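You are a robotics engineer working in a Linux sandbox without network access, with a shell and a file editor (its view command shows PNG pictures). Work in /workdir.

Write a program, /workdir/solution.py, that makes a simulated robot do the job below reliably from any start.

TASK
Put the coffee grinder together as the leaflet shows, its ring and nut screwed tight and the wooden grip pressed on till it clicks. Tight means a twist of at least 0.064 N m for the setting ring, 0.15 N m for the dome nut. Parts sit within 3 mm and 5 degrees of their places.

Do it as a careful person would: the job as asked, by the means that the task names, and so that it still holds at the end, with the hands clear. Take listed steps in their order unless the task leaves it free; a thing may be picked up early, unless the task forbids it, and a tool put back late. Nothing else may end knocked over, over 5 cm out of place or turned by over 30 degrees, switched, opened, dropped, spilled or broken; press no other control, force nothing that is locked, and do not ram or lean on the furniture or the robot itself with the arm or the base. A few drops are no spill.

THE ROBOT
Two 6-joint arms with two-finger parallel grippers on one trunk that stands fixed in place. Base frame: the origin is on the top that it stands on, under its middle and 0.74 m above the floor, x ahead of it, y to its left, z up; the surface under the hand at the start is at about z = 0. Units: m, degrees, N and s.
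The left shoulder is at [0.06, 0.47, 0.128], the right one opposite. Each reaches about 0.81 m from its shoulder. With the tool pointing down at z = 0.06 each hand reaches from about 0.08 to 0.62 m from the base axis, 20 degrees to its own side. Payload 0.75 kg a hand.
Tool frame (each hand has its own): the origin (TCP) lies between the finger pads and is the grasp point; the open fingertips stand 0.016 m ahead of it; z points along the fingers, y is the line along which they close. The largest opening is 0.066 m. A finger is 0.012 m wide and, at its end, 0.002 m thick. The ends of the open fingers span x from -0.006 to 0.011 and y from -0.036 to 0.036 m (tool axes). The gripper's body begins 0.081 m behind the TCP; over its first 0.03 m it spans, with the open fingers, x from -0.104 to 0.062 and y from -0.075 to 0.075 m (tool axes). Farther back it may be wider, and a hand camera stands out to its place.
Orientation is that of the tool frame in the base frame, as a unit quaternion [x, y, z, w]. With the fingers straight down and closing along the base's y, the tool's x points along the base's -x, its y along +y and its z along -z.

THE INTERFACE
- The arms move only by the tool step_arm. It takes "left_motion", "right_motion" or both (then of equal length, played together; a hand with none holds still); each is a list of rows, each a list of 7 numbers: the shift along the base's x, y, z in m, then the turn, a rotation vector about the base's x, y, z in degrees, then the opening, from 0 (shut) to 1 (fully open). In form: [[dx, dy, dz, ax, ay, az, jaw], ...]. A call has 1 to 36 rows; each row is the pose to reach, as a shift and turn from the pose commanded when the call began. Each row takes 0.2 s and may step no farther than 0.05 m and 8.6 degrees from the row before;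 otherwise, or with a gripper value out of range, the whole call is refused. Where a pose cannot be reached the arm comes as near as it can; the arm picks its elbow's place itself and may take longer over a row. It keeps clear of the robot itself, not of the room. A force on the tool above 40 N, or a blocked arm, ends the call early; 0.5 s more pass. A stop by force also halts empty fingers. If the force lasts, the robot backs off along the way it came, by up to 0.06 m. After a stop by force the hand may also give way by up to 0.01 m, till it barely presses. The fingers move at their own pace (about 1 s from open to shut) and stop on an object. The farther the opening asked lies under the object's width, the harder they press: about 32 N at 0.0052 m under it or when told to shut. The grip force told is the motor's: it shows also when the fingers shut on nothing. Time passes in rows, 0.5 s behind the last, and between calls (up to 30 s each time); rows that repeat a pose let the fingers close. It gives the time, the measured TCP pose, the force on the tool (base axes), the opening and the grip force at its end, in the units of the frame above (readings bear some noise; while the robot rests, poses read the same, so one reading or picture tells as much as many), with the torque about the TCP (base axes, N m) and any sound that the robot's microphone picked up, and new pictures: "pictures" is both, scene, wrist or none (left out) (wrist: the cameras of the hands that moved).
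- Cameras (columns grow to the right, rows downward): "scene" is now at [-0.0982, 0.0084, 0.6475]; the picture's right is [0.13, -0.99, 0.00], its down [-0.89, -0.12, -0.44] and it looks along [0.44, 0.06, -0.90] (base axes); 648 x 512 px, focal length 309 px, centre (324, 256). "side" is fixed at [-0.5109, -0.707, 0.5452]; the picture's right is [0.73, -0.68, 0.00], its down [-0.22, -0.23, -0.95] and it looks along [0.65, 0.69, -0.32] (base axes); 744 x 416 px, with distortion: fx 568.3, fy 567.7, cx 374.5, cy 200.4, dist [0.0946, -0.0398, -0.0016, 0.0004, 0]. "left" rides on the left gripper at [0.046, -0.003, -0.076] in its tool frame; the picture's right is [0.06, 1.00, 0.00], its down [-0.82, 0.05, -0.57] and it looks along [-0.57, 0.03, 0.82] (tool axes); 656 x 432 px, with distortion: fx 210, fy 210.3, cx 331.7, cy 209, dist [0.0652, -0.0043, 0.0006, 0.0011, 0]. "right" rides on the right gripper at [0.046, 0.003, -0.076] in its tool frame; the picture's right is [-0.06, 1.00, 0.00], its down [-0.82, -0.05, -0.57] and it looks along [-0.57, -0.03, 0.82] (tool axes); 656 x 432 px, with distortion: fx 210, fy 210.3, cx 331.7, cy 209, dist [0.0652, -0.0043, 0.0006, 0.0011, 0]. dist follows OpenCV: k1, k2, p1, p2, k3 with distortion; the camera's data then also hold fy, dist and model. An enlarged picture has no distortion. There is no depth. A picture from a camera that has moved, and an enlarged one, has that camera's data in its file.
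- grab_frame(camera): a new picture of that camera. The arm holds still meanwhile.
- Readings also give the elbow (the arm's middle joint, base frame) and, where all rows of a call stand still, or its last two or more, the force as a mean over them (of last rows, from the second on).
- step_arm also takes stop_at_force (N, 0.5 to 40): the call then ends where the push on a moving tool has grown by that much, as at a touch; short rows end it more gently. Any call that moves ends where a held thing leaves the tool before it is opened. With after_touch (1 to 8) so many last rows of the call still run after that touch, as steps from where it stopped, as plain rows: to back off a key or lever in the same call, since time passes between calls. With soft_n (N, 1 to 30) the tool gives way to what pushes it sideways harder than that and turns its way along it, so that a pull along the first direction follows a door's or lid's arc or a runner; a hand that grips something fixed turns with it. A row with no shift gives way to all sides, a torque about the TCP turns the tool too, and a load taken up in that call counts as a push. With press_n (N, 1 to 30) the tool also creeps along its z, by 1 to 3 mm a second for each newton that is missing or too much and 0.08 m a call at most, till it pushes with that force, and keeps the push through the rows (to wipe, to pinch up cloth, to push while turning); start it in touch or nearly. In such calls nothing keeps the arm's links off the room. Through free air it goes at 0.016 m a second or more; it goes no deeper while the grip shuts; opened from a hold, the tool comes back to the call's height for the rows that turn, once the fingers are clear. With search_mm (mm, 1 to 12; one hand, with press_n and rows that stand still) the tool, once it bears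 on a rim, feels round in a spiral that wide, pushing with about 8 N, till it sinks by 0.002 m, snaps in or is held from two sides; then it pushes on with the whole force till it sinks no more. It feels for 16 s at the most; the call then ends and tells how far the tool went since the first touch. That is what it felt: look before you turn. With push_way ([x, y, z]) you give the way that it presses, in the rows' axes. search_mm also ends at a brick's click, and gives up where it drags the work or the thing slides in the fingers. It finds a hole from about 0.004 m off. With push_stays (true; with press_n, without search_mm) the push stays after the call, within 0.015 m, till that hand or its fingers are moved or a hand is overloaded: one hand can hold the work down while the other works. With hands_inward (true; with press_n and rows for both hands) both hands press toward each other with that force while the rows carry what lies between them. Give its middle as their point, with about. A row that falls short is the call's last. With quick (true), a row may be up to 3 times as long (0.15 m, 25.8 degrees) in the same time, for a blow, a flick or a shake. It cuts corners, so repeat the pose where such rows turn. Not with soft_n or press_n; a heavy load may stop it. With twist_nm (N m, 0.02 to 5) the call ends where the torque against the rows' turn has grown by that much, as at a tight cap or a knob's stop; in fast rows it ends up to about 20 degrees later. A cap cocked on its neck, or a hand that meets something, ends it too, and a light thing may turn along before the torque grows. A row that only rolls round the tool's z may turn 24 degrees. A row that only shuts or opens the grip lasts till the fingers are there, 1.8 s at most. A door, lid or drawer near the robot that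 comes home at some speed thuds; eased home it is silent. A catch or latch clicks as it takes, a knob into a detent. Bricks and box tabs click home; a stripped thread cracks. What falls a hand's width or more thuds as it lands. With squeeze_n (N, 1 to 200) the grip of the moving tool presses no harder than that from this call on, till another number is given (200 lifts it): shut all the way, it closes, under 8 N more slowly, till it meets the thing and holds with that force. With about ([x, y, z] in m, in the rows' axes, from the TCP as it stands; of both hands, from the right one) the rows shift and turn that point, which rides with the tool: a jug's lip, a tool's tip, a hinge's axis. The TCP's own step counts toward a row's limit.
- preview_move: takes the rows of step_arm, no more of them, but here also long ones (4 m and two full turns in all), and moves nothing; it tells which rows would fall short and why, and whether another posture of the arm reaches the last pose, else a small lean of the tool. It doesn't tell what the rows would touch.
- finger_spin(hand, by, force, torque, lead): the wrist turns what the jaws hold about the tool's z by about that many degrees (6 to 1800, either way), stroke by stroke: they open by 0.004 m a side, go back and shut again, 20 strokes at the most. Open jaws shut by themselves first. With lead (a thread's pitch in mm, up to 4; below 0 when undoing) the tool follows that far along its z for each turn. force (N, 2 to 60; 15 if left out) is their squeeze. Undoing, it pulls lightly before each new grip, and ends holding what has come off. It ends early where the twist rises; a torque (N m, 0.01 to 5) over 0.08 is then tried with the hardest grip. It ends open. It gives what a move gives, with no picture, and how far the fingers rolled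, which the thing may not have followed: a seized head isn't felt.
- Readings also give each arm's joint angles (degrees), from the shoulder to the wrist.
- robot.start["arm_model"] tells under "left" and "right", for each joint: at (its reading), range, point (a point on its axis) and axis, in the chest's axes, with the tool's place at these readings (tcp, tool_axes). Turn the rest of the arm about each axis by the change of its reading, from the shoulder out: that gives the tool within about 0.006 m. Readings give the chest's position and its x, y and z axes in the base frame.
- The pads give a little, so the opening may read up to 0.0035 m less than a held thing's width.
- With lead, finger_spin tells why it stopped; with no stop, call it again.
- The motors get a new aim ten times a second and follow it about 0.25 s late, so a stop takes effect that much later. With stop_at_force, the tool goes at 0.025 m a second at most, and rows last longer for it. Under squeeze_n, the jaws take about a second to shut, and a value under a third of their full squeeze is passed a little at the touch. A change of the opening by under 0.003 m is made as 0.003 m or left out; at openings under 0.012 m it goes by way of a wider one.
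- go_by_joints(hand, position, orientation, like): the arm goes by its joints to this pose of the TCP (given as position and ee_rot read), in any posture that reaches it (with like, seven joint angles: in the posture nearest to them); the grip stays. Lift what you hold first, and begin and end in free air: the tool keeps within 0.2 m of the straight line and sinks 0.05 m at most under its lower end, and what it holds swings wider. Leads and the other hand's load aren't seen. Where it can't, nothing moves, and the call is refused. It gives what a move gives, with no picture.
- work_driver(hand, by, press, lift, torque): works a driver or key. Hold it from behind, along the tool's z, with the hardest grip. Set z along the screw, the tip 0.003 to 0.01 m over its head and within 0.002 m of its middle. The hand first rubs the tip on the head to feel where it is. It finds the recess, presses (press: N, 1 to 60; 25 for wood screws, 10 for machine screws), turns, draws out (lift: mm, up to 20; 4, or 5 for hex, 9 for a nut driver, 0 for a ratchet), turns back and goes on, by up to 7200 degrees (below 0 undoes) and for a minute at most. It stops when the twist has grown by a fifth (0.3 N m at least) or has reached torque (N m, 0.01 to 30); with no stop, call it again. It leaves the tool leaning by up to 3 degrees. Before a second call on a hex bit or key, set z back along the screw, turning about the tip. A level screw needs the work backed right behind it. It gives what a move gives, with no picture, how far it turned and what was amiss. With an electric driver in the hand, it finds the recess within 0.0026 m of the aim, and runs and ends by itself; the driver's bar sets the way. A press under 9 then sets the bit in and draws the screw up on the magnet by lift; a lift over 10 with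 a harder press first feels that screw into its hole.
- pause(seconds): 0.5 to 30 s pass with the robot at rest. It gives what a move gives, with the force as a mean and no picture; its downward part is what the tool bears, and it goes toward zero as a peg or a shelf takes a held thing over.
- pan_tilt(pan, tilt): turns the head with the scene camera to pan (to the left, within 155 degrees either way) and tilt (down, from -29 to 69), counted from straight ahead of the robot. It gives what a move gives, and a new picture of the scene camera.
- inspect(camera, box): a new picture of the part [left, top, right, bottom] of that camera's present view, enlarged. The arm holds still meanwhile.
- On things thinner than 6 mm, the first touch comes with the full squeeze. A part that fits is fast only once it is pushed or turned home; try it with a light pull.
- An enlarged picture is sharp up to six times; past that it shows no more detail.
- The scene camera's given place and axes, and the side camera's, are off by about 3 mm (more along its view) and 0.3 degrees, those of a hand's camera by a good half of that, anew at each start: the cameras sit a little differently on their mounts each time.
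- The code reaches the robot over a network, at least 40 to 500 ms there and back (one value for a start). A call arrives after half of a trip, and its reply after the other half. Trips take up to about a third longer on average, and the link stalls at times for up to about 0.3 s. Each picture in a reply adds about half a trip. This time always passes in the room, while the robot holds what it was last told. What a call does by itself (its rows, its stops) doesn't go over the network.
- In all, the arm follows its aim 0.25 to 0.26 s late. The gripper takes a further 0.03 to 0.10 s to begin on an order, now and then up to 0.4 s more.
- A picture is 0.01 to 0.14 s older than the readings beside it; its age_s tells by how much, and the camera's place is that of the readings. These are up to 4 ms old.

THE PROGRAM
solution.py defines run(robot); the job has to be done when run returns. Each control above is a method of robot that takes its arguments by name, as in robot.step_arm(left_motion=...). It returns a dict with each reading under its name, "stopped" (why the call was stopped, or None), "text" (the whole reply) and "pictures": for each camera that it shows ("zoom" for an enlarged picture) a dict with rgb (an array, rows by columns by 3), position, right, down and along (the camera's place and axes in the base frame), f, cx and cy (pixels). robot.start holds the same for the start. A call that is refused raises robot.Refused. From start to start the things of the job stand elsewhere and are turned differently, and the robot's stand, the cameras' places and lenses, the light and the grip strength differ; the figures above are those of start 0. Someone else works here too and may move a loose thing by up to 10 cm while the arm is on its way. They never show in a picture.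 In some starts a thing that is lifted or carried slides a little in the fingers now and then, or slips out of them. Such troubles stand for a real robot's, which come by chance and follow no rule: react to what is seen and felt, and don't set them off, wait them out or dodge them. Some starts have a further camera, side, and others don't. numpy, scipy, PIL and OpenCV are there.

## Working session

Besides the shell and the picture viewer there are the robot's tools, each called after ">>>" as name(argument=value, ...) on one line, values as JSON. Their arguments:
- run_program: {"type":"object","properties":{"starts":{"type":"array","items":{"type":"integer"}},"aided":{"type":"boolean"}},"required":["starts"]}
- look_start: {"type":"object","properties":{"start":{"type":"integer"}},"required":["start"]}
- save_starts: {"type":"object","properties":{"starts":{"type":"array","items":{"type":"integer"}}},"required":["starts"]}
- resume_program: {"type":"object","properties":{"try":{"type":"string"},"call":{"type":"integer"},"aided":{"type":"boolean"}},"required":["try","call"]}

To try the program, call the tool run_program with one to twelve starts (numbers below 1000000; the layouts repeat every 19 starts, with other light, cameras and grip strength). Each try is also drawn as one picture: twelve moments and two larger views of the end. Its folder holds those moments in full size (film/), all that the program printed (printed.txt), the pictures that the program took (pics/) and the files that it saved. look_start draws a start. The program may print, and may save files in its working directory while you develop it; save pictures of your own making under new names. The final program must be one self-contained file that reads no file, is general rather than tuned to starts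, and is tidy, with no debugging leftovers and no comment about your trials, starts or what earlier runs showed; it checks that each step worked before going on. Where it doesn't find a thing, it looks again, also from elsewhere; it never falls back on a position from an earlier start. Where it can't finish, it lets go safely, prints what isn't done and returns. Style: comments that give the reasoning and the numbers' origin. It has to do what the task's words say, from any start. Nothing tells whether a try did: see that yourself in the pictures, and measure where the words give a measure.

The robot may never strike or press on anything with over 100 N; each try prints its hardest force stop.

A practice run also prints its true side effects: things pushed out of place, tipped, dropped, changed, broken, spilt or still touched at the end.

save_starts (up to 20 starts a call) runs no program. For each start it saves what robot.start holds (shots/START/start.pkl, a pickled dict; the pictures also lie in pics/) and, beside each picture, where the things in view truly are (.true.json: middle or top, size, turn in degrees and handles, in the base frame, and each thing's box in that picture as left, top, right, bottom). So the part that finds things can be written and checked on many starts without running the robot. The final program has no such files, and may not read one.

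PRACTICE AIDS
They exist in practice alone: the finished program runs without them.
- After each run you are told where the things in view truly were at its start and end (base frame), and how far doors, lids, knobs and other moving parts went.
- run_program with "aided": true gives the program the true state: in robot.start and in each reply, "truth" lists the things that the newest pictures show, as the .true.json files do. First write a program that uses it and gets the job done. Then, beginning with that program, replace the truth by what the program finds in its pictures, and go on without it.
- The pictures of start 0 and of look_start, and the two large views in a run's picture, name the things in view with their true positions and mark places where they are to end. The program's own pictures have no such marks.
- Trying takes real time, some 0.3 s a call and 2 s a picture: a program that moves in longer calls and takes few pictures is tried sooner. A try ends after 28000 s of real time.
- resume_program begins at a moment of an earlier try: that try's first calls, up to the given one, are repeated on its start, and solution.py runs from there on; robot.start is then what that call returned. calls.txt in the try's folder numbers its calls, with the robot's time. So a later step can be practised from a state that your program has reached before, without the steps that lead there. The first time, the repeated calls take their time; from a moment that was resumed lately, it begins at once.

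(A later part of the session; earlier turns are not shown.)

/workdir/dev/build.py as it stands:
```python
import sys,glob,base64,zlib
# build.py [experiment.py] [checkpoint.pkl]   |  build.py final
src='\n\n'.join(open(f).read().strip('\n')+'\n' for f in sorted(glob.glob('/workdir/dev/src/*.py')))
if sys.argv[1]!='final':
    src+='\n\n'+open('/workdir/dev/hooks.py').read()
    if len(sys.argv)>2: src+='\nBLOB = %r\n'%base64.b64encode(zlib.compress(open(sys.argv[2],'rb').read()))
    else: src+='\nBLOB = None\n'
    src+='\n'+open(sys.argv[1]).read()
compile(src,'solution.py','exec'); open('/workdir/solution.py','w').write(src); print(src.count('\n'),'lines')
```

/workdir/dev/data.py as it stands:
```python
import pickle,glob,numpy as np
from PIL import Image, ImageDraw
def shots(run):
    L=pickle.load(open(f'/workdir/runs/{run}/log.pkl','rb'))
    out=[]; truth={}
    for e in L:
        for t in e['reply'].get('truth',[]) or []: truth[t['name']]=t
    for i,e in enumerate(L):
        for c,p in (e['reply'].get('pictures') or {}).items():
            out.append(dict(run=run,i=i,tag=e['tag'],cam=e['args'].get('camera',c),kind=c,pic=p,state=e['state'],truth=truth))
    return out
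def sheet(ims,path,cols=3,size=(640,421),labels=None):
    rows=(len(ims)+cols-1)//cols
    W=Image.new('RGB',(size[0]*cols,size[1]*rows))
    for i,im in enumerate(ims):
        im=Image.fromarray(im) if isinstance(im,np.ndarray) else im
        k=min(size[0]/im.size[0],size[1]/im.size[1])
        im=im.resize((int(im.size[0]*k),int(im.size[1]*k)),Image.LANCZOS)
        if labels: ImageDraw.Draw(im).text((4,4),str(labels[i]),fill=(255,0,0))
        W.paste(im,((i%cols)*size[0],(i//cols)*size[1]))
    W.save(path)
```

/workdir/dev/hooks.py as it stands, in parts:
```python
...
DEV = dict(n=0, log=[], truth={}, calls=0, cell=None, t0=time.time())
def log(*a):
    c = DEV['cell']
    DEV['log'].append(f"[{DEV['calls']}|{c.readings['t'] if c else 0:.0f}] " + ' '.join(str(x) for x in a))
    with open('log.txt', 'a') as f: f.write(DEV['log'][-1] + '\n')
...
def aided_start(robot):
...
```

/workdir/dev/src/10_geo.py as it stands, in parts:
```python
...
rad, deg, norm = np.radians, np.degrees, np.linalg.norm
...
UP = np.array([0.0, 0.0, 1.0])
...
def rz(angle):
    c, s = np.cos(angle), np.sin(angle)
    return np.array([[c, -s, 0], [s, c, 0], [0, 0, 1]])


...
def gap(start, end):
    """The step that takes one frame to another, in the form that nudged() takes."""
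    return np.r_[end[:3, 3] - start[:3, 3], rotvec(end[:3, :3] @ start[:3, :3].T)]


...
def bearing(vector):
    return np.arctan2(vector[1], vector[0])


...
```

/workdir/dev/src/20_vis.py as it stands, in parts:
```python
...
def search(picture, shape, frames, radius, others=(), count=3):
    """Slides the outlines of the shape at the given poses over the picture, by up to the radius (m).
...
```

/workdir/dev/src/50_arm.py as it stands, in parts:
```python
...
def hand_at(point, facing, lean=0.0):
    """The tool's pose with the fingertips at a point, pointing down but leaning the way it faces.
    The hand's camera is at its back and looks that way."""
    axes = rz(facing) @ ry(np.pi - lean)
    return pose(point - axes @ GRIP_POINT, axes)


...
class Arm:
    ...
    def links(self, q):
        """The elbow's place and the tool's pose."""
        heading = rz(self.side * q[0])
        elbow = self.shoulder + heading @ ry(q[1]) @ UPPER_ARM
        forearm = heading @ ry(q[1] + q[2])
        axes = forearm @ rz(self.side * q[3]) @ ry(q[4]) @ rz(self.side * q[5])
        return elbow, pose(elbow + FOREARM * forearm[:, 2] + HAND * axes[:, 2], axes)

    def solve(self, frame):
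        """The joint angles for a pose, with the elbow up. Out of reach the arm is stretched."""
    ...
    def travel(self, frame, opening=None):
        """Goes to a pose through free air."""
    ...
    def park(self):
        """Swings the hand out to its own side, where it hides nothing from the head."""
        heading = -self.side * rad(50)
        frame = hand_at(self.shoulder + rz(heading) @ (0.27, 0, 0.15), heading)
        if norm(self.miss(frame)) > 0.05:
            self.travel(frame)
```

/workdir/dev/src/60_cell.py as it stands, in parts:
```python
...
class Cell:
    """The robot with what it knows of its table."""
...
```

>>> run_program(starts=[6,25,44], aided=true)

```text
start 6: the program ran to its end; ended at 93 s after 46 calls; force stops 0; side effects: none; picture: runs/012_start6/film.png
truly, at the start (base frame, m): grinder body middle [0.267, 0.018, 0.049], turned -100.0 degrees; grounds drawer middle [0.285, 0.328, 0.02], turned 107.0 degrees; ring burr middle [0.429, 0.253, 0.012], turned -69.0 degrees; burr shaft middle [0.415, -0.275, 0.075], turned -90.0 degrees; spring middle [0.196, -0.172, 0.012], turned 51.0 degrees; copper hopper middle [0.318, 0.171, 0.03], turned 76.0 degrees; star washer middle [0.355, -0.22, 0.02], turned -90.0 degrees; spacer middle [0.394, -0.061, 0.007], turned 173.0 degrees; crank middle [0.308, -0.352, 0.013], turned 14.0 degrees; setting ring middle [0.179, 0.26, 0.007], turned 90.0 degrees; dome nut middle [0.348, -0.089, 0.01], turned 86.0 degrees; wooden grip middle [0.13, -0.159, 0.018], turned 75.0 degrees; parts board middle [0.335, -0.25, 0.015], turned -90.0 degrees; grinder leaflet middle [0.598, 0.2, 0.133], turned -86.0 degrees; leaf pane middle [0.335, -0.507, 0.046], turned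 -90.0 degrees; blue pane middle [0.25, -0.507, 0.046], turned -90.0 degrees
truly, at the end (base frame, m): grinder body middle [0.267, 0.018, 0.049], turned -100.0 degrees; grounds drawer middle [0.191, 0.138, 0.018], turned 113.0 degrees; ring burr middle [0.429, 0.253, 0.012], turned -69.0 degrees; burr shaft middle [0.415, -0.275, 0.075], turned -90.0 degrees; spring middle [0.196, -0.172, 0.012], turned 51.0 degrees; copper hopper middle [0.318, 0.171, 0.03], turned 76.0 degrees; star washer middle [0.355, -0.22, 0.02], turned -90.0 degrees; spacer middle [0.394, -0.061, 0.007], turned 173.0 degrees; crank middle [0.308, -0.352, 0.013], turned 14.0 degrees; setting ring middle [0.179, 0.26, 0.007], turned 90.0 degrees; dome nut middle [0.348, -0.089, 0.01], turned 86.0 degrees; wooden grip middle [0.13, -0.159, 0.018], turned 75.0 degrees; tulip pane middle [0.25, -0.593, 0.046], turned -90.0 degrees; amber pane middle [0.335, -0.593, 0.046], turned -90.0 degrees; blue pane middle [0.25, -0.507, 0.046], turned -90.0 degrees; leaf pane middle [0.335, -0.507, 0.046], turned -90.0 degrees
truly, parts that move: hall door turns from 0 (shut) to 100 (open) degrees: 69 at the start, 69 to 69 on the way, 69 at the end
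[46|93] Traceback (most recent call last):
  File "solution.py", line 1214, in run
    try: main(robot)
         ~~~~^^^^^^^
  File "solution.py", line 1318, in run
    arm, aim = mount(cell, BURR, 0.014, [BODY]); done(cell, arm, BURR, 0.04)
               ~~~~~^^^^^^^^^^^^^^^^^^^^^^^^^^^
  File "solution.py", line 1260, in mount
    take(cell, arm, part, g, lift=0.035, **opt); views(cell, arm, part, 'held')
    ~~~~^^^^^^^^^^^^^^^^^^^^^^^^^^^^^^^^^^^^^^^
  File "solution.py", line 1101, in take
    arm.travel(aim(above + 0.04), opening)
    ~~~~~~~~~~^^^^^^^^^^^^^^^^^^^^^^^^^^^^
  File "solution.py", line 839, in travel
    raise Trouble(f'the {self} was stopped on its way')
<run_path>.Trouble: the left hand was stopped on its way

calls 46 real 107

start 25: the program ran to its end; ended at 94 s after 46 calls; force stops 0; side effects: none; picture: runs/012_start25/film.png
truly, at the start (base frame, m): grinder body middle [0.267, 0.018, 0.049], turned -100.0 degrees; grounds drawer middle [0.285, 0.328, 0.02], turned 107.0 degrees; ring burr middle [0.429, 0.253, 0.012], turned -69.0 degrees; burr shaft middle [0.415, -0.275, 0.075], turned -90.0 degrees; spring middle [0.196, -0.172, 0.012], turned 51.0 degrees; copper hopper middle [0.318, 0.171, 0.03], turned 76.0 degrees; star washer middle [0.355, -0.22, 0.02], turned -90.0 degrees; spacer middle [0.394, -0.061, 0.007], turned 173.0 degrees; crank middle [0.308, -0.352, 0.013], turned 14.0 degrees; setting ring middle [0.179, 0.26, 0.007], turned 90.0 degrees; dome nut middle [0.348, -0.089, 0.01], turned 86.0 degrees; wooden grip middle [0.13, -0.159, 0.018], turned 75.0 degrees; parts board middle [0.335, -0.25, 0.015], turned -90.0 degrees; grinder leaflet middle [0.598, 0.2, 0.133], turned -86.0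 degrees; leaf pane middle [0.335, -0.507, 0.046], turned -90.0 degrees; blue pane middle [0.25, -0.507, 0.046], turned -90.0 degrees
truly, at the end (base frame, m): grinder body middle [0.267, 0.018, 0.049], turned -100.0 degrees; grounds drawer middle [0.189, 0.109, 0.02], turned -31.0 degrees; ring burr middle [0.429, 0.253, 0.012], turned -69.0 degrees; burr shaft middle [0.415, -0.275, 0.075], turned -90.0 degrees; spring middle [0.196, -0.172, 0.012], turned 51.0 degrees; copper hopper middle [0.318, 0.171, 0.03], turned 76.0 degrees; star washer middle [0.355, -0.22, 0.02], turned -90.0 degrees; spacer middle [0.394, -0.061, 0.007], turned 173.0 degrees; crank middle [0.308, -0.352, 0.013], turned 14.0 degrees; setting ring middle [0.179, 0.26, 0.007], turned 90.0 degrees; dome nut middle [0.348, -0.089, 0.01], turned 86.0 degrees; wooden grip middle [0.13, -0.159, 0.018], turned 75.0 degrees; tulip pane middle [0.25, -0.593, 0.046], turned -90.0 degrees; amber pane middle [0.335, -0.593, 0.046], turned -90.0 degrees; blue pane middle [0.25, -0.507, 0.046], turned -90.0 degrees; leaf pane middle [0.335, -0.507, 0.046], turned -90.0 degrees
truly, parts that move: hall door handle turns from 0 (shut) to 40 (open) degrees: -0 at the start, -0 to -0 on the way, -0 at the end; hall door turns from 0 (shut) to 100 (open) degrees: 69 at the start, 69 to 69 on the way, 69 at the end
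[46|94] Traceback (most recent call last):
  File "solution.py", line 1214, in run
    try: main(robot)
         ~~~~^^^^^^^
  File "solution.py", line 1318, in run
    arm, aim = mount(cell, BURR, 0.014, [BODY]); done(cell, arm, BURR, 0.04)
               ~~~~~^^^^^^^^^^^^^^^^^^^^^^^^^^^
  File "solution.py", line 1260, in mount
    take(cell, arm, part, g, lift=0.035, **opt); views(cell, arm, part, 'held')
    ~~~~^^^^^^^^^^^^^^^^^^^^^^^^^^^^^^^^^^^^^^^
  File "solution.py", line 1101, in take
    arm.travel(aim(above + 0.04), opening)
    ~~~~~~~~~~^^^^^^^^^^^^^^^^^^^^^^^^^^^^
  File "solution.py", line 839, in travel
    raise Trouble(f'the {self} was stopped on its way')
<run_path>.Trouble: the left hand was stopped on its way

calls 46 real 107

start 44: the program ran to its end; ended at 89 s after 45 calls; force stops 0; side effects: none; picture: runs/012_start44/film.png
truly, at the start (base frame, m): grinder body middle [0.267, 0.018, 0.049], turned -100.0 degrees; grounds drawer middle [0.285, 0.328, 0.02], turned 107.0 degrees; ring burr middle [0.429, 0.253, 0.012], turned -69.0 degrees; burr shaft middle [0.415, -0.275, 0.075], turned -90.0 degrees; spring middle [0.196, -0.172, 0.012], turned 51.0 degrees; copper hopper middle [0.318, 0.171, 0.03], turned 76.0 degrees; star washer middle [0.355, -0.22, 0.02], turned -90.0 degrees; spacer middle [0.394, -0.061, 0.007], turned 173.0 degrees; crank middle [0.308, -0.352, 0.013], turned 14.0 degrees; setting ring middle [0.179, 0.26, 0.007], turned 90.0 degrees; dome nut middle [0.348, -0.089, 0.01], turned 86.0 degrees; wooden grip middle [0.13, -0.159, 0.018], turned 75.0 degrees; parts board middle [0.335, -0.25, 0.015], turned -90.0 degrees; grinder leaflet middle [0.598, 0.2, 0.133], turned -86.0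 degrees; leaf pane middle [0.335, -0.507, 0.046], turned -90.0 degrees; blue pane middle [0.25, -0.507, 0.046], turned -90.0 degrees
truly, at the end (base frame, m): grinder body middle [0.315, 0.037, 0.049], turned -100.0 degrees; grounds drawer middle [0.227, 0.107, 0.02], turned -46.0 degrees; ring burr middle [0.429, 0.253, 0.012], turned -69.0 degrees; burr shaft middle [0.415, -0.275, 0.075], turned -90.0 degrees; spring middle [0.196, -0.172, 0.012], turned 51.0 degrees; copper hopper middle [0.318, 0.171, 0.03], turned 76.0 degrees; star washer middle [0.355, -0.22, 0.02], turned -90.0 degrees; spacer middle [0.394, -0.061, 0.007], turned 173.0 degrees; crank middle [0.308, -0.352, 0.013], turned 14.0 degrees; setting ring middle [0.179, 0.26, 0.007], turned 90.0 degrees; dome nut middle [0.348, -0.089, 0.01], turned 86.0 degrees; wooden grip middle [0.13, -0.159, 0.018], turned 75.0 degrees; tulip pane middle [0.25, -0.593, 0.046], turned -90.0 degrees; amber pane middle [0.335, -0.593, 0.046], turned -90.0 degrees; blue pane middle [0.42, -0.593, 0.046], turned -90.0 degrees; blue pane middle [0.25, -0.507, 0.046], turned -90.0 degrees
truly, parts that move: hall door turns from 0 (shut) to 100 (open) degrees: 69 at the start, 69 to 69 on the way, 69 at the end
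[45|89] Traceback (most recent call last):
  File "solution.py", line 1214, in run
    try: main(robot)
         ~~~~^^^^^^^
  File "solution.py", line 1318, in run
    arm, aim = mount(cell, BURR, 0.014, [BODY]); done(cell, arm, BURR, 0.04)
               ~~~~~^^^^^^^^^^^^^^^^^^^^^^^^^^^
  File "solution.py", line 1260, in mount
    take(cell, arm, part, g, lift=0.035, **opt); views(cell, arm, part, 'held')
    ~~~~^^^^^^^^^^^^^^^^^^^^^^^^^^^^^^^^^^^^^^^
  File "solution.py", line 1101, in take
    arm.travel(aim(above + 0.04), opening)
    ~~~~~~~~~~^^^^^^^^^^^^^^^^^^^^^^^^^^^^
  File "solution.py", line 839, in travel
    raise Trouble(f'the {self} was stopped on its way')
<run_path>.Trouble: the left hand was stopped on its way

calls 45 real 97
```

```bash
cd /workdir/dev; for s in 6 25 44; do sed -n '/===== drawer/,$p' ../runs/012_start$s/log.txt | cut -c1-190 | grep -v '^ ' | tail -14; echo; done; python3 - <<'EOF'
from PIL import Image
from data import sheet
import glob
F=[f for s in (6,25,44) for f in sorted(glob.glob(f'/workdir/runs/012_start{s}/s*held*'))]
sheet([Image.open(f) for f in F[::2]+F[1::2]],'/workdir/pics/a.png',3,(600,420))
EOF
```

```text
[35|76]   move l n=4 at [290.1 328.8  25.6] miss [ 1.  -0.5 -0.5] [ 0.  -0.4  0.1] F [-0.9, -0.1, -0.9] w 66.0
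[36|78]   move l n=1 at [288.7 328.8  24.4] miss [-0.3 -0.5  0.2] [ 0.   0.1 -0. ] F [-3.4, 0.5, -1.5] w 66.0
[38|81]   move l n=3 at [289.  330.2  52.6] miss [ 0.2  1.  -1.9] [ 0.3  0.3 -0.3] F [-0.2, 0.9, -1.2] w 53.4
[39|81]   fit left grounds drawer 0.56 chi 4 sd 1.0 d [ 0.5 -0.9 -1.2] [ 1.6  1.2 -0.3] f0039_2_l_drawer.jpg
[41|81] grounds drawer: believed [284.  329.3  29.1] yaw 107.1 lean 2.2 | true(41) [285.2 328.1  28. ] yaw 107.0 tilt 0 top 0.069
[43|89]   >> step_arm None left hand out of reach, approached as far as the arm can: row 5 (row 5: the arm would meet the robot's body; short by 0.017 m and 8.0 degrees)
[43|89]   move l n=35 at [202.7  93.6 162.5] miss [68.1 49.3 99.8] [-4.1  6.  38.4] F [0.9, 4.4, -1.3] w 53.4
[43|89] TROUBLE the left hand was stopped on its way
[44|91] ===== ring burr
[46|93]   >> step_arm None left hand out of reach, approached as far as the arm can: row 1 (row 1: the arm would meet the robot's body; short by 0.007 m and 0.0 degrees)
[46|93]   move l n=23 at [201.5  99.6 190. ] miss [-232.9 -155.5  121.9] [  3.1 -11.7   7. ] F [0.1, 0.5, -2.5] w 62.1
[46|93] Traceback (most recent call last):
<run_path>.Trouble: the left hand was stopped on its way


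[35|77]   move l n=4 at [289.3 329.   26.3] miss [ 0.2 -0.4  0.3] [ 0.2 -0.3 -0. ] F [-1.1, 0.6, -1.2] w 66.0
[36|79]   move l n=1 at [288.8 328.7  23. ] miss [-0.2 -0.6 -1.1] [-0.2  0.2 -0.3] F [-1.5, 0.1, 0.6] w 66.0
[38|82]   move l n=3 at [289.3 330.2  50.7] miss [ 0.3  1.4 -2.4] [0.5 0.2 0.4] F [1.2, -0.1, -2.3] w 53.2
[39|82]   fit left grounds drawer 0.53 chi 0 sd 1.0 d [ 0.1 -0.5 -0.3] [-0.2 -0.1  0.1] f0039_2_l_drawer.jpg
[41|82] grounds drawer: believed [285.  329.7  27.8] yaw 107.1 lean 0.5 | true(41) [285.2 328.1  27. ] yaw 107.0 tilt 1 top 0.068
[43|90]   >> step_arm None left hand out of reach, approached as far as the arm can: row 4 (row 4: the arm would meet the robot's body; short by 0.007 m and 3.0 degrees)
[43|90]   move l n=35 at [206.5 101.3 158.8] miss [72.2 56.2 96.9] [-4.7  6.9 41.7] F [-1.1, 4.7, -2.7] w 53.2
[43|90] TROUBLE the left hand was stopped on its way
[44|92] ===== ring burr
[46|94]   >> step_arm None left hand out of reach, approached as far as the arm can: row 2 (row 2: the arm would meet the robot's body; short by 0.021 m and 0.0 degrees)
[46|94]   move l n=22 at [203.3 111.1 211.7] miss [-231.3 -143.9  143.7] [  2.4 -13.4  11. ] F [-0.5, -0.4, -3.9] w 61.9
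[46|94] Traceback (most recent call last):
<run_path>.Trouble: the left hand was stopped on its way


[34|73]   move l n=4 at [289.5 329.4  27.4] miss [ 0.3 -0.1  1.3] [-0.1 -0.2  0. ] F [-0.2, -1.0, -0.4] w 66.0
[35|75]   move l n=1 at [289.9 329.4  24.8] miss [ 0.7 -0.   0.7] [-0.2 -0.1  0. ] F [-1.5, -0.2, 0.0] w 66.0
[37|78]   move l n=3 at [290.1 330.5  52.8] miss [ 0.2  1.  -2.1] [ 0.2  0.3 -0.1] F [0.9, -0.4, -2.7] w 53.4
[38|78]   fit left grounds drawer 0.56 chi 1 sd 1.0 d [ 0.3 -0.5 -0.6] [ 0.8 -0.   0.1] f0038_2_l_drawer.jpg
[40|78] grounds drawer: believed [284.7 329.5  28.4] yaw 106.8 lean 1.0 | true(40) [285.2 329.1  28. ] yaw 107.0 tilt 0 top 0.069
[42|85]   >> step_arm None left hand out of reach, approached as far as the arm can: row 4 (row 4: the arm would meet the robot's body; short by 0.004 m and 2.0 degrees)
[42|85]   move l n=35 at [204.5  97.4 160.6] miss [71.  52.8 97. ] [-4.3  6.2 40.2] F [-2.0, 6.3, -2.7] w 53.4
[42|85] TROUBLE the left hand was stopped on its way
[43|87] ===== ring burr
[45|89]   >> step_arm None left hand out of reach, approached as far as the arm can: row 1 (row 1: the arm would meet the robot's body; short by 0.033 m and 1.0 degrees)
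[45|89]   move l n=23 at [203.6  99.2 166.4] miss [-231.1 -156.9   98.4] [  2.9 -12.3   9.8] F [1.0, -1.0, -1.7] w 61.9
[45|89] Traceback (most recent call last):
<run_path>.Trouble: the left hand was stopped on its way
```

View /workdir/pics/a.png

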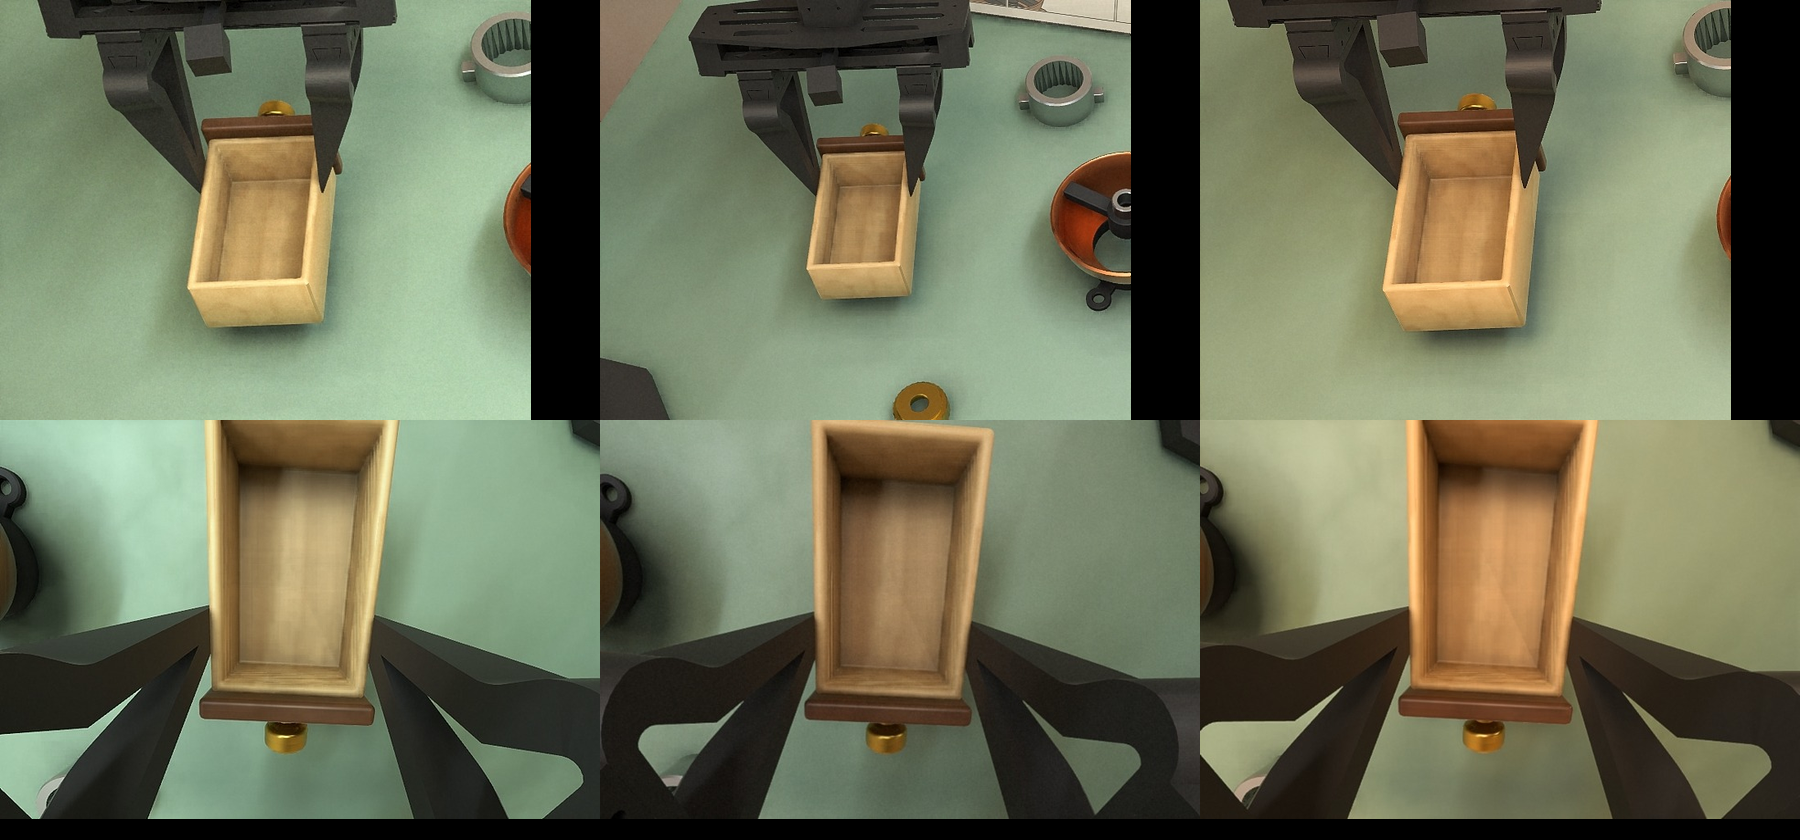

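```bash
cd /workdir/dev; grep -h "robot's body" ../runs/*/printed.txt | cut -c1-250 | head; cat > x3.py <<'EOF'
@guarded
def run(robot):
    cell = aided_start(robot); L = cell.left
    L.travel(hand_at(np.array([0.35, 0.1, 0.2]), rad(-50)))
    out = []
    def preview(arm, frames):
        steps = [gap(arm.command, f) for f in frames]
        r = robot.preview_move(**{arm.name + '_motion': [[*s[:3].tolist(), *deg(s[3:]).tolist(), 1.0] for s in steps]})
        return r
    for z in (0.03, 0.1, 0.2, 0.3):
        for lean in (0, 20):
            fr = [hand_at(np.array([0.35 - 0.01 * k, 0.05, z]), rad(-10), rad(lean)) for k in range(34)]
            r = preview(L, fr); log(z, lean, list(r.keys()), r['text'][:900])
EOF
python3 build.py x3.py
```

```text
!!  None ["left hand out of reach, approached as far as the arm can: row 6 (row 6: the arm would meet the robot's body; short by 0.018 m and 3.0 degrees)"]
!! ring burr None ["left hand out of reach, approached as far as the arm can: row 1 (row 1: the arm would meet the robot's body; short by 0.033 m and 0.0 degrees)"]
!!  None ["right hand out of reach, approached as far as the arm can: row 14 (row 14: the arm would meet the robot's body; short by 0.016 m and 7.0 degrees)"]
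!!  None ["left hand out of reach, approached as far as the arm can: row 4 (row 4: the arm would meet the robot's body; short by 0.004 m and 1.0 degrees)"]
!!  None ["left hand out of reach, approached as far as the arm can: row 8 (row 8: the arm would meet the robot's body; short by 0.009 m and 8.0 degrees)"]
!! grounds drawer None ["left hand out of reach, approached as far as the arm can: row 1 (row 1: the arm would meet the robot's body; short by 0.027 m and 0.0 degrees)"]
!!  None ["left hand out of reach, approached as far as the arm can: row 1 (row 1: the arm would meet the robot's body; short by 0.03 m and 0.0 degrees)"]
!!  None ["right hand out of reach, approached as far as the arm can: row 18 (row 18: the arm would meet the robot's body; short by 0.023 m and 4.0 degrees)"]
!! dome nut None ["right hand out of reach, approached as far as the arm can: row 1 (row 1: the arm would meet the robot's body; short by 0.01 m and 0.0 degrees)"]
!!  None ["right hand out of reach, approached as far as the arm can: row 6 (row 6: the arm would meet the robot's body; short by 0.005 m and 1.0 degrees)"]
1233 lines
```

>>> run_program(starts=[6], aided=true)

```text
start 6: the program ran to its end; ended at 22 s after 19 calls; force stops 0; side effects: none; picture: runs/013_start6/film.png
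truly, at the start (base frame, m): grinder body middle [0.267, 0.018, 0.049], turned -100.0 degrees; grounds drawer middle [0.285, 0.328, 0.02], turned 107.0 degrees; ring burr middle [0.429, 0.253, 0.012], turned -69.0 degrees; burr shaft middle [0.415, -0.275, 0.075], turned -90.0 degrees; spring middle [0.196, -0.172, 0.012], turned 51.0 degrees; copper hopper middle [0.318, 0.171, 0.03], turned 76.0 degrees; star washer middle [0.355, -0.22, 0.02], turned -90.0 degrees; spacer middle [0.394, -0.061, 0.007], turned 173.0 degrees; crank middle [0.308, -0.352, 0.013], turned 14.0 degrees; setting ring middle [0.179, 0.26, 0.007], turned 90.0 degrees; dome nut middle [0.348, -0.089, 0.01], turned 86.0 degrees; wooden grip middle [0.13, -0.159, 0.018], turned 75.0 degrees; parts board middle [0.335, -0.25, 0.015], turned -90.0 degrees; grinder leaflet middle [0.598, 0.2, 0.133], turned -86.0 degrees; leaf pane middle [0.335, -0.507, 0.046], turned -90.0 degrees; blue pane middle [0.25, -0.507, 0.046], turned -90.0 degrees
truly, at the end (base frame, m): grinder body middle [0.267, 0.018, 0.049], turned -100.0 degrees; grounds drawer middle [0.285, 0.328, 0.02], turned 107.0 degrees; ring burr middle [0.429, 0.253, 0.012], turned -69.0 degrees; burr shaft middle [0.415, -0.275, 0.075], turned -90.0 degrees; spring middle [0.196, -0.172, 0.012], turned 51.0 degrees; copper hopper middle [0.318, 0.171, 0.03], turned 76.0 degrees; star washer middle [0.355, -0.22, 0.02], turned -90.0 degrees; spacer middle [0.394, -0.061, 0.007], turned 173.0 degrees; crank middle [0.308, -0.352, 0.013], turned 14.0 degrees; setting ring middle [0.179, 0.26, 0.007], turned 90.0 degrees; dome nut middle [0.348, -0.089, 0.01], turned 86.0 degrees; wooden grip middle [0.13, -0.159, 0.018],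 turned 75.0 degrees; tulip pane middle [0.25, -0.593, 0.046], turned -90.0 degrees; amber pane middle [0.335, -0.593, 0.046], turned -90.0 degrees; grinder leaflet middle [0.598, 0.2, 0.133], turned -86.0 degrees; blue pane middle [0.25, -0.507, 0.046], turned -90.0 degrees
truly, parts that move: hall door turns from 0 (shut) to 100 (open) degrees: 69 at the start, 69 to 69 on the way, 69 at the end
calls 11 real 28
```

View /workdir/runs/012_start6/film/11_93s.png

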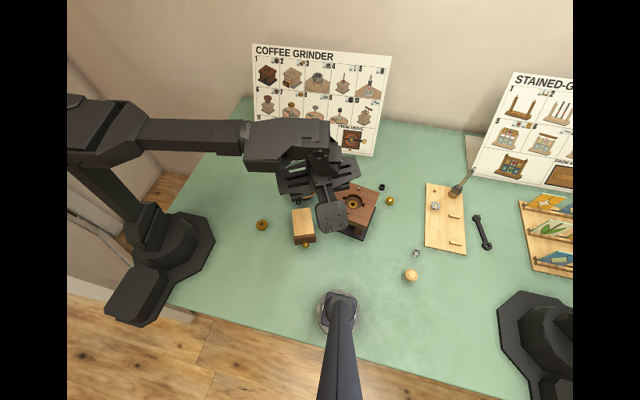

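```bash
cd /workdir/dev; tail -n +6 ../runs/013_start6/log.txt | cut -c1-700
```

```text
[11|21] 0.03 0 ['stopped', 'text', 'left hand would fall short', 'truth', 'pictures'] left hand would fall short: row 21, 22, 23, 24, 25, 26, 27, 28, 29, 30, 31, 32, 33, 34 (row 21: the arm would meet the robot's body; short by 0.007 m and 0.0 degrees; no clear posture reaches the last pose from here)
[11|21] 0.03 20 ['stopped', 'text', 'left hand would fall short', 'truth', 'pictures'] left hand would fall short: row 14, 15, 16, 17, 18, 19, 20, 21, 22, 23, 24, 25, 26, 27, 28, 29, 30, 31, 32, 33, 34 (row 14: the arm would meet the robot's body; short by 0.006 m and 0.0 degrees; no clear posture reaches the last pose from here)
[11|21] 0.1 0 ['stopped', 'text', 'left hand would fall short', 'truth', 'pictures'] left hand would fall short: row 21, 22, 23, 24, 25, 26, 27, 28, 29, 30, 31, 32, 33, 34 (row 21: the arm would meet the robot's body; short by 0.007 m and 0.0 degrees; no clear posture reaches the last pose from here)
[11|21] 0.1 20 ['stopped', 'text', 'left hand would fall short', 'truth', 'pictures'] left hand would fall short: row 14, 15, 16, 17, 18, 19, 20, 21, 22, 23, 24, 25, 26, 27, 28, 29, 30, 31, 32, 33, 34 (row 14: the arm would meet the robot's body; short by 0.006 m and 0.0 degrees; no clear posture reaches the last pose from here)
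[11|21] 0.2 0 ['stopped', 'text', 'left hand would fall short', 'truth', 'pictures'] left hand would fall short: row 21, 22, 23, 24, 25, 26, 27, 28, 29, 30, 31, 32, 33, 34 (row 21: the arm would meet the robot's body; short by 0.007 m and 0.0 degrees; no clear posture reaches the last pose from here)
[11|21] 0.2 20 ['stopped', 'text', 'left hand would fall short', 'truth', 'pictures'] left hand would fall short: row 14, 15, 16, 17, 18, 19, 20, 21, 22, 23, 24, 25, 26, 27, 28, 29, 30, 31, 32, 33, 34 (row 14: the arm would meet the robot's body; short by 0.006 m and 0.0 degrees; no clear posture reaches the last pose from here)
[11|21] 0.3 0 ['stopped', 'text', 'left hand would fall short', 'truth', 'pictures'] left hand would fall short: row 1, 2, 3, 4, 5, 6, 7, 8, 9, 21, 22, 23, 24, 25, 26, 27, 28, 29, 30, 31, 32, 33, 34 (row 1: the arm is stretched; short by 0.04 m and 16.0 degrees; no clear posture reaches the last pose from here)
[11|21] 0.3 20 ['stopped', 'text', 'left hand would fall short', 'truth', 'pictures'] left hand would fall short: row 14, 15, 16, 17, 18, 19, 20, 21, 22, 23, 24, 25, 26, 27, 28, 29, 30, 31, 32, 33, 34 (row 14: the arm would meet the robot's body; short by 0.006 m and 0.0 degrees; no clear posture reaches the last pose from here)
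```

```bash
cd /workdir/dev; cat > x3.py <<'EOF'
import re
@guarded
def run(robot):
    cell = aided_start(robot); rng = np.random.default_rng(0); out = []
    for arm in cell.arms:
        s = -arm.side
        arm.travel(hand_at(np.array([0.3, 0.2 * s, 0.2]), rad(-50 * s)))
        for n in range(130):
            own = n % 3 == 2
            z = rng.choice([0.01, 0.05, 0.15, 0.25]); lean = rng.choice([0, 0, 0, 20, -20, 35, -35])
            c = arm.shoulder * [1, 1, 0] if own else np.zeros(3)
            a = s * rad(rng.uniform(-100, 100) if own else rng.uniform(-40, 100)); d = np.array([np.cos(a), np.sin(a), 0])
            f = bearing(c + d * 0.15 - arm.shoulder) + rad(rng.uniform(-150, 150))
            fr = [hand_at(c + d * (0.3 - 0.008 * k) + UP * z, f, rad(lean)) for k in range(35)]
            steps = [gap(arm.command, x) for x in fr]
            try: t = robot.preview_move(**{arm.name + '_motion': [[*x[:3].tolist(), *deg(x[3:]).tolist(), 1.0] for x in steps]})['text']
            except robot.Refused as e: t = 'refused ' + str(e)
            out.append((arm.name, own, z, lean, a, f, fr, [arm.solve(x) for x in fr], [arm.links(arm.solve(x))[0] for x in fr], t))
        arm.park()
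    pickle.dump(out, open('prev.pkl', 'wb'))
EOF
python3 build.py x3.py
```

```text
1240 lines
```

>>> run_program(starts=[6], aided=true)

```text
start 6: the program ran to its end; ended at 61 s after 273 calls; force stops 0; side effects: none; picture: runs/014_start6/film.png
truly, at the start (base frame, m): grinder body middle [0.267, 0.018, 0.049], turned -100.0 degrees; grounds drawer middle [0.285, 0.328, 0.02], turned 107.0 degrees; ring burr middle [0.429, 0.253, 0.012], turned -69.0 degrees; burr shaft middle [0.415, -0.275, 0.075], turned -90.0 degrees; spring middle [0.196, -0.172, 0.012], turned 51.0 degrees; copper hopper middle [0.318, 0.171, 0.03], turned 76.0 degrees; star washer middle [0.355, -0.22, 0.02], turned -90.0 degrees; spacer middle [0.394, -0.061, 0.007], turned 173.0 degrees; crank middle [0.308, -0.352, 0.013], turned 14.0 degrees; setting ring middle [0.179, 0.26, 0.007], turned 90.0 degrees; dome nut middle [0.348, -0.089, 0.01], turned 86.0 degrees; wooden grip middle [0.13, -0.159, 0.018], turned 75.0 degrees; parts board middle [0.335, -0.25, 0.015], turned -90.0 degrees; grinder leaflet middle [0.598, 0.2, 0.133], turned -86.0 degrees; leaf pane middle [0.335, -0.507, 0.046], turned -90.0 degrees; blue pane middle [0.25, -0.507, 0.046], turned -90.0 degrees
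truly, at the end (base frame, m): grinder body middle [0.267, 0.018, 0.049], turned -100.0 degrees; grounds drawer middle [0.285, 0.328, 0.02], turned 107.0 degrees; ring burr middle [0.429, 0.253, 0.012], turned -69.0 degrees; burr shaft middle [0.415, -0.275, 0.075], turned -90.0 degrees; spring middle [0.196, -0.172, 0.012], turned 51.0 degrees; copper hopper middle [0.318, 0.171, 0.03], turned 76.0 degrees; star washer middle [0.355, -0.22, 0.02], turned -90.0 degrees; spacer middle [0.394, -0.061, 0.007], turned 173.0 degrees; crank middle [0.308, -0.352, 0.013], turned 14.0 degrees; setting ring middle [0.179, 0.26, 0.007], turned 90.0 degrees; dome nut middle [0.348, -0.089, 0.01], turned 86.0 degrees; wooden grip middle [0.13, -0.159, 0.018], turned 75.0 degrees; tulip pane middle [0.25, -0.593, 0.046], turned -90.0 degrees; amber pane middle [0.335, -0.593, 0.046], turned -90.0 degrees; blue pane middle [0.25, -0.507, 0.046], turned -90.0 degrees; leaf pane middle [0.335, -0.507, 0.046], turned -90.0 degrees
truly, parts that move: hall door turns from 0 (shut) to 100 (open) degrees: 69 at the start, 69 to 69 on the way, 69 at the end
calls 13 real 264
```

```bash
cd /workdir/dev; cat > an3.py <<'EOF'
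import pickle,re,numpy as np
np.set_printoptions(precision=3,suppress=True,linewidth=200)
out=pickle.load(open('../runs/014_start6/prev.pkl','rb'))
from collections import Counter
C=Counter(); rows=[]
for name,own,z,lean,a,f,fr,qs,el,t in out:
    m=re.search(r"short: row ([\d, ]+) \(row (\d+): ([^;]*); short by ([\d.]+) m and ([\d.]+)",t)
    if not m: C[t[:50]]+=1; continue
    C[m.group(3)]+=1
    k=int(m.group(2))-1
    if k==0: continue
    T=fr[k]; w=T[:3,3]-0.1997*T[:3,2]; sh=np.array([0.06,0.47 if name=='left' else -0.47,0.128]); c=sh if own else np.zeros(3)
    e=el[k]; seg=np.linspace(e,w,50); 
    rows.append((own,m.group(3)[-12:],lean,z,round(np.degrees(a)),round(np.hypot(*(T[:3,3]-c)[:2])+float(m.group(4)),3),round(np.hypot(*(w-c)[:2])+float(m.group(4)),3),round(np.hypot(*(seg-c)[:,:2].T).min()+float(m.group(4)),3),np.degrees(qs[k]).round(0).astype(int).tolist(),name[0]))
print(C)
rows.sort(key=lambda r:(r[0],r[1],r[2],r[3]))
for r in rows[::2]: print(*r)
EOF
python3 an3.py | cut -c1-200
```

```text
Counter({"the arm would meet the robot's body": 210, 'the arm is stretched': 20, 'joint 6 at its end (1 is at the shoulder)': 13, 'joint 5 at its end (1 is at the shoulder)': 9, 'every row is in reach
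False robot's body -35 0.01 -48 0.113 0.173 0.168 [78, 37, 83, 20, 89, 32] r
False robot's body -35 0.05 74 0.19 0.179 0.179 [77, 16, 110, 19, 84, 27] l
False robot's body -35 0.05 -75 0.094 0.176 0.176 [77, 17, 108, 38, 67, 61] r
False robot's body -35 0.15 4 0.285 0.17 0.168 [78, 24, 76, -36, 78, -89] l
False robot's body -35 0.15 31 0.057 0.167 0.166 [77, 23, 78, 33, 90, 70] l
False robot's body -35 0.15 42 0.273 0.285 0.285 [78, -24, 134, -30, 45, -125] l
False robot's body -35 0.25 26 0.07 0.183 0.183 [78, 2, 89, 31, 72, 117] l
False robot's body -20 0.01 -66 0.159 0.217 0.217 [78, 6, 128, 28, 44, 84] r
False robot's body -20 0.01 -32 0.247 0.193 0.193 [78, 12, 119, -27, 48, -84] r
False robot's body -20 0.05 5 0.108 0.174 0.167 [78, 32, 77, 18, 81, 58] l
False robot's body -20 0.05 -18 0.207 0.172 0.167 [78, 31, 79, -11, 86, -33] r
False robot's body -20 0.05 -61 0.138 0.195 0.195 [78, 7, 117, 24, 56, 82] r
False robot's body -20 0.05 -71 0.23 0.215 0.215 [77, 2, 124, 12, 71, 30] r
False robot's body -20 0.15 -10 0.232 0.17 0.167 [77, 25, 70, -19, 92, -72] r
False robot's body -20 0.25 14 0.228 0.168 0.168 [78, 11, 72, -19, 90, -112] l
False robot's body -20 0.25 -71 0.172 0.209 0.209 [77, -7, 94, 20, 97, 81] r
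False robot's body 0 0.01 54 0.218 0.218 0.218 [77, 4, 127, 0, 49, 36] l
False robot's body 0 0.01 63 0.253 0.253 0.253 [78, -3, 137, 0, 46, 53] l
False robot's body 0 0.01 30 0.174 0.174 0.174 [78, 18, 106, 0, 55, 71] l
False robot's body 0 0.01 43 0.189 0.189 0.189 [78, 12, 116, 0, 52, 55] l
False robot's body 0 0.05 14 0.164 0.164 0.164 [78, 21, 93, 0, 66, -132] l
False robot's body 0 0.05 -6 0.177 0.177 0.168 [78, 32, 74, 0, 74, 21] l
False robot's body 0 0.05 -57 0.233 0.233 0.233 [78, -4, 128, 0, 56, -68] r
False robot's body 0 0.05 -37 0.18 0.18 0.18 [78, 10, 109, 0, 60, 89] r
False robot's body 0 0.05 8 0.179 0.179 0.168 [78, 34, 71, 0, 75, -47] r
False robot's body 0 0.05 9 0.178 0.178 0.166 [77, 35, 70, 0, 75, 63] r
False robot's body 0 0.05 -5 0.167 0.167 0.166 [77, 26, 85, 0, 69, -130] r
False robot's body 0 0.05 -19 0.166 0.166 0.166 [78, 20, 95, 0, 65, 36] r
False robot's body 0 0.15 62 0.252 0.252 0.252 [78, -17, 120, 0, 77, 24] l
False robot's body 0 0.15 -49 0.205 0.205 0.205 [78, -4, 107, 0, 77, -92] r
False robot's body 0 0.15 -1 0.17 0.17 0.167 [78, 25, 67, 0, 88, -24] r
False robot's body 0 0.15 -65 0.27 0.27 0.27 [77, -22, 125, 0, 78, -63] r
False robot's body 0 0.15 -62 0.248 0.248 0.248 [78, -17, 120, 0, 77, -3] r
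False robot's body 0 0.25 54 0.221 0.221 0.221 [77, -11, 95, 0, 96, -100] l
False robot's body 0 0.25 62 0.251 0.251 0.251 [78, -18, 102, 0, 96, -76] l
False robot's body 0 0.25 65 0.265 0.265 0.265 [78, -22, 105, 0, 97, 31] l
False robot's body 0 0.25 -59 0.237 0.237 0.237 [78, -15, 99, 0, 96, 71] r
False robot's body 20 0.01 8 0.105 0.17 0.168 [78, 31, 86, 23, 62, -96] r
False robot's body 20 0.01 -25 0.24 0.178 0.178 [78, 17, 110, -25, 52, 97] r
False robot's body 20 0.05 22 0.251 0.188 0.169 [78, 39, 65, -13, 60, 41] r
False robot's body 20 0.15 20 0.122 0.171 0.166 [77, 26, 68, 13, 102, -139] l
False robot's body 20 0.25 -25 0.232 0.186 0.186 [78, 1, 84, -18, 85, 62] r
False robot's body 35 0.01 88 0.295 0.261 0.261 [78, 1, 142, 27, 65, -151] l
False robot's body 35 0.01 -46 0.297 0.294 0.294 [79, -6, 151, -70, 27, 110] r
False robot's body 35 0.01 12 0.291 0.178 0.167 [77, 40, 77, -39, 51, 80] r
False robot's body 35 0.05 79 0.168 0.185 0.185 [77, 13, 114, 28, 78, -139] l
False robot's body 35 0.05 17 0.083 0.176 0.176 [76, 22, 100, 42, 49, -87] r
False robot's body 35 0.05 -21 0.103 0.188 0.166 [78, 42, 64, 19, 103, -147] r
False robot's body 35 0.15 28 0.241 0.17 0.167 [78, 25, 74, -21, 110, 143] l
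False robot's body 35 0.15 -28 0.115 0.184 0.166 [77, 36, 56, 18, 119, -148] r
False robot's body 35 0.15 -39 0.114 0.175 0.166 [77, 30, 66, 20, 113, -145] r
False robot's body 35 0.25 42 0.164 0.256 0.256 [78, -21, 111, 8, 55, -14] l
True he shoulder) -35 0.25 10 0.085 0.196 0.01 [-8, -33, 121, 7, 127, 12] r
True robot's body -35 0.01 37 0.116 0.231 0.058 [38, -1, 146, -1, 70, -1] r
True robot's body -35 0.05 17 0.138 0.243 0.028 [-1, -7, 141, 10, 80, 12] r
True robot's body -35 0.15 2 0.052 0.16 0.01 [35, -38, 143, -6, 110, -10] l
True robot's body -35 0.15 -67 0.076 0.155 0.007 [-11, -39, 143, -16, 107, -27] r
True robot's body -20 0.01 -41 0.177 0.203 0.005 [19, -11, 150, 21, 55, 44] l
True robot's body -20 0.01 -62 0.211 0.164 0.006 [45, -20, 157, 29, 34, 103] l
True robot's body -20 0.01 -37 0.139 0.203 0.009 [-28, -12, 150, -6, 61, -12] r
True robot's body -20 0.05 -23 0.164 0.112 0.008 [2, -43, 160, 20, 52, 117] l
True robot's body -20 0.15 -32 0.037 0.103 0.005 [56, -52, 144, -3, 108, -9] l
True robot's body -20 0.15 -14 0.04 0.105 0.007 [15, -52, 144, -4, 108, -11] r
True robot's body 0 0.01 -15 0.137 0.137 0.003 [-15, -29, 160, 0, 49, -11] r
True robot's body 0 0.05 -24 0.141 0.141 0.008 [24, -37, 155, 0, 62, -21] l
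True robot's body 0 0.05 51 0.165 0.165 0.009 [50, -31, 151, 0, 59, 61] r
True robot's body 0 0.15 -60 0.05 0.05 0.008 [63, -66, 145, 0, 102, -120] l
True robot's body 0 0.15 17 0.053 0.053 0.011 [-14, -66, 145, 0, 102, -110] l
True robot's body 0 0.15 -56 0.056 0.056 0.004 [-59, -64, 144, 0, 100, 66] r
True robot's body 20 0.01 1 0.171 0.182 0.008 [22, -17, 154, -24, 53, 127] l
True robot's body 20 0.15 23 0.082 0.055 0.009 [-43, -66, 147, 20, 103, -99] r
True robot's body 35 0.01 -15 0.142 0.245 0.066 [32, 0, 143, -11, 70, 168] l
True robot's body 35 0.05 -18 0.155 0.227 0.01 [13, -10, 144, -22, 76, 152] r
True robot's body 35 0.05 -30 0.184 0.181 0.007 [10, -20, 153, -37, 65, 129] r
True robot's body 35 0.15 5 0.121 0.121 0.01 [-69, -48, 147, 30, 99, -120] l
True robot's body 35 0.15 -24 0.104 0.107 0.01 [-51, -52, 148, 28, 105, -125] l
True robot's body 35 0.25 12 0.13 0.138 0.011 [-69, -45, 126, 33, 114, -111] l
```

```bash
cd /workdir/dev; python3 - <<'EOF'
import pickle,re,numpy as np
from collections import Counter
out=pickle.load(open('../runs/014_start6/prev.pkl','rb'))
print(Counter(re.sub(r'[\d.]+','#',t.split(';')[-1])[:110] for *_,t in out))
for name,own,z,lean,a,f,fr,qs,el,t in out:
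    m=re.search(r"short: row ([\d, ]+) \(row (\d+): ([^;]*); short by ([\d.]+) m and ([\d.]+)",t)
    bad=[int(x)-1 for x in m.group(1).split(',')] if m else []
    ok=[np.degrees(q[0]) for k,q in enumerate(qs) if k not in bad]
    if ok and (max(ok)>78.5 or min(ok)<-78) : print(name,own,z,lean,round(min(ok)),round(max(ok)),len(ok))
EOF
cat > x3.py <<'EOF'
@guarded
def run(robot):
    cell = Cell(robot); DEV['cell'] = cell
    for arm in cell.arms:
        s = -arm.side
        for hd in (74, 76, 77, 78, 79, 82, 86, 90, 95, 100, 110, 130):
            x = hand_at(arm.shoulder * [1, 1, 0] + rz(-s * rad(hd)) @ (0.27, 0, 0.1), -s * rad(hd)); g = gap(arm.command, x)
            t = robot.preview_move(**{arm.name + '_motion': [[*g[:3].tolist(), *deg(g[3:]).tolist(), 1.0]]})['text']
            log(arm.name, hd, deg(arm.solve(x)).round(1), t[-200:])
    L = cell.left
    for hd in (86, 100):
        x = hand_at(L.shoulder * [1, 1, 0] + rz(-rad(hd)) @ (0.27, 0, 0.15), -rad(hd))
        try: log(robot.go_by_joints(hand='left', position=x[:3, 3].tolist(), orientation=Rotation.from_matrix(x[:3, :3]).as_quat().tolist())['text'][:600])
        except robot.Refused as e: log('refused', e)
EOF
python3 build.py x3.py
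```

```text
Counter({' no clear posture reaches the last pose from here)': 226, ' it does with the tool turned by [-#, #, #] degrees about the base axes)': 12, 'every row is in reach': 8, ' it does with the tool turned by [-#, -#, #] degrees about the base axes)': 4, ' another posture of the arm reaches the last pose)': 3, ' it does with the tool turned by [#, #, #] degrees about the base axes)': 3, ' it does with the tool turned by [#, -#, #] degrees about the base axes)': 2, ' it does with the tool turned by [#, -#, -#] degrees about the base axes)': 1, ' it does with the tool turned by [#, #, -#] degrees about the base axes)': 1})
right True 0.25 35 -167 31 35
1234 lines
```

>>> run_program(starts=[3], aided=true)

```text
start 3: the program ran to its end; ended at 9 s after 26 calls; force stops 0; side effects: none; picture: runs/015_start3/film.png
truly, at the start (base frame, m): grinder body middle [0.216, 0.126, 0.049], turned -86.0 degrees; grounds drawer middle [0.154, 0.274, 0.02], turned -70.0 degrees; ring burr middle [0.019, 0.301, 0.012], turned -138.0 degrees; burr shaft middle [0.243, -0.251, 0.075], turned -96.0 degrees; spring middle [0.358, -0.155, 0.012], turned 144.0 degrees; copper hopper middle [0.353, 0.216, 0.03], turned 6.0 degrees; star washer middle [0.189, -0.19, 0.02], turned -96.0 degrees; spacer middle [0.08, 0.033, 0.007], turned -161.0 degrees; crank middle [0.461, -0.201, 0.013], turned 4.0 degrees; setting ring middle [0.341, 0.044, 0.007], turned 52.0 degrees; dome nut middle [0.129, 0.003, 0.01], turned -83.0 degrees; wooden grip middle [0.254, -0.027, 0.018], turned 82.0 degrees; parts board middle [0.166, -0.217, 0.015], turned -96.0 degrees; grinder leaflet middle [0.559, 0.29, 0.133], turned -90.0 degrees; leaf pane middle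 [0.285, -0.457, 0.046], turned -90.0 degrees; amber pane middle [0.37, -0.457, 0.046], turned -90.0 degrees
truly, at the end (base frame, m): grinder body middle [0.216, 0.126, 0.049], turned -86.0 degrees; grounds drawer middle [0.154, 0.274, 0.02], turned -70.0 degrees; ring burr middle [0.019, 0.301, 0.012], turned -138.0 degrees; burr shaft middle [0.243, -0.251, 0.075], turned -96.0 degrees; spring middle [0.358, -0.155, 0.012], turned 144.0 degrees; copper hopper middle [0.353, 0.216, 0.03], turned 6.0 degrees; star washer middle [0.189, -0.19, 0.02], turned -96.0 degrees; spacer middle [0.08, 0.033, 0.007], turned -161.0 degrees; crank middle [0.461, -0.201, 0.013], turned 4.0 degrees; setting ring middle [0.341, 0.044, 0.007], turned 52.0 degrees; dome nut middle [0.129, 0.003, 0.01], turned -83.0 degrees; wooden grip middle [0.254, -0.027, 0.018], turned 82.0 degrees; parts board middle [0.166, -0.217, 0.015], turned -96.0 degrees; grinder leaflet middle [0.559, 0.29, 0.133], turned -90.0 degrees; leaf pane middle [0.285, -0.457, 0.046], turned -90.0 degrees; amber pane middle [0.37, -0.457, 0.046], turned -90.0 degrees
calls 0 real 13
```

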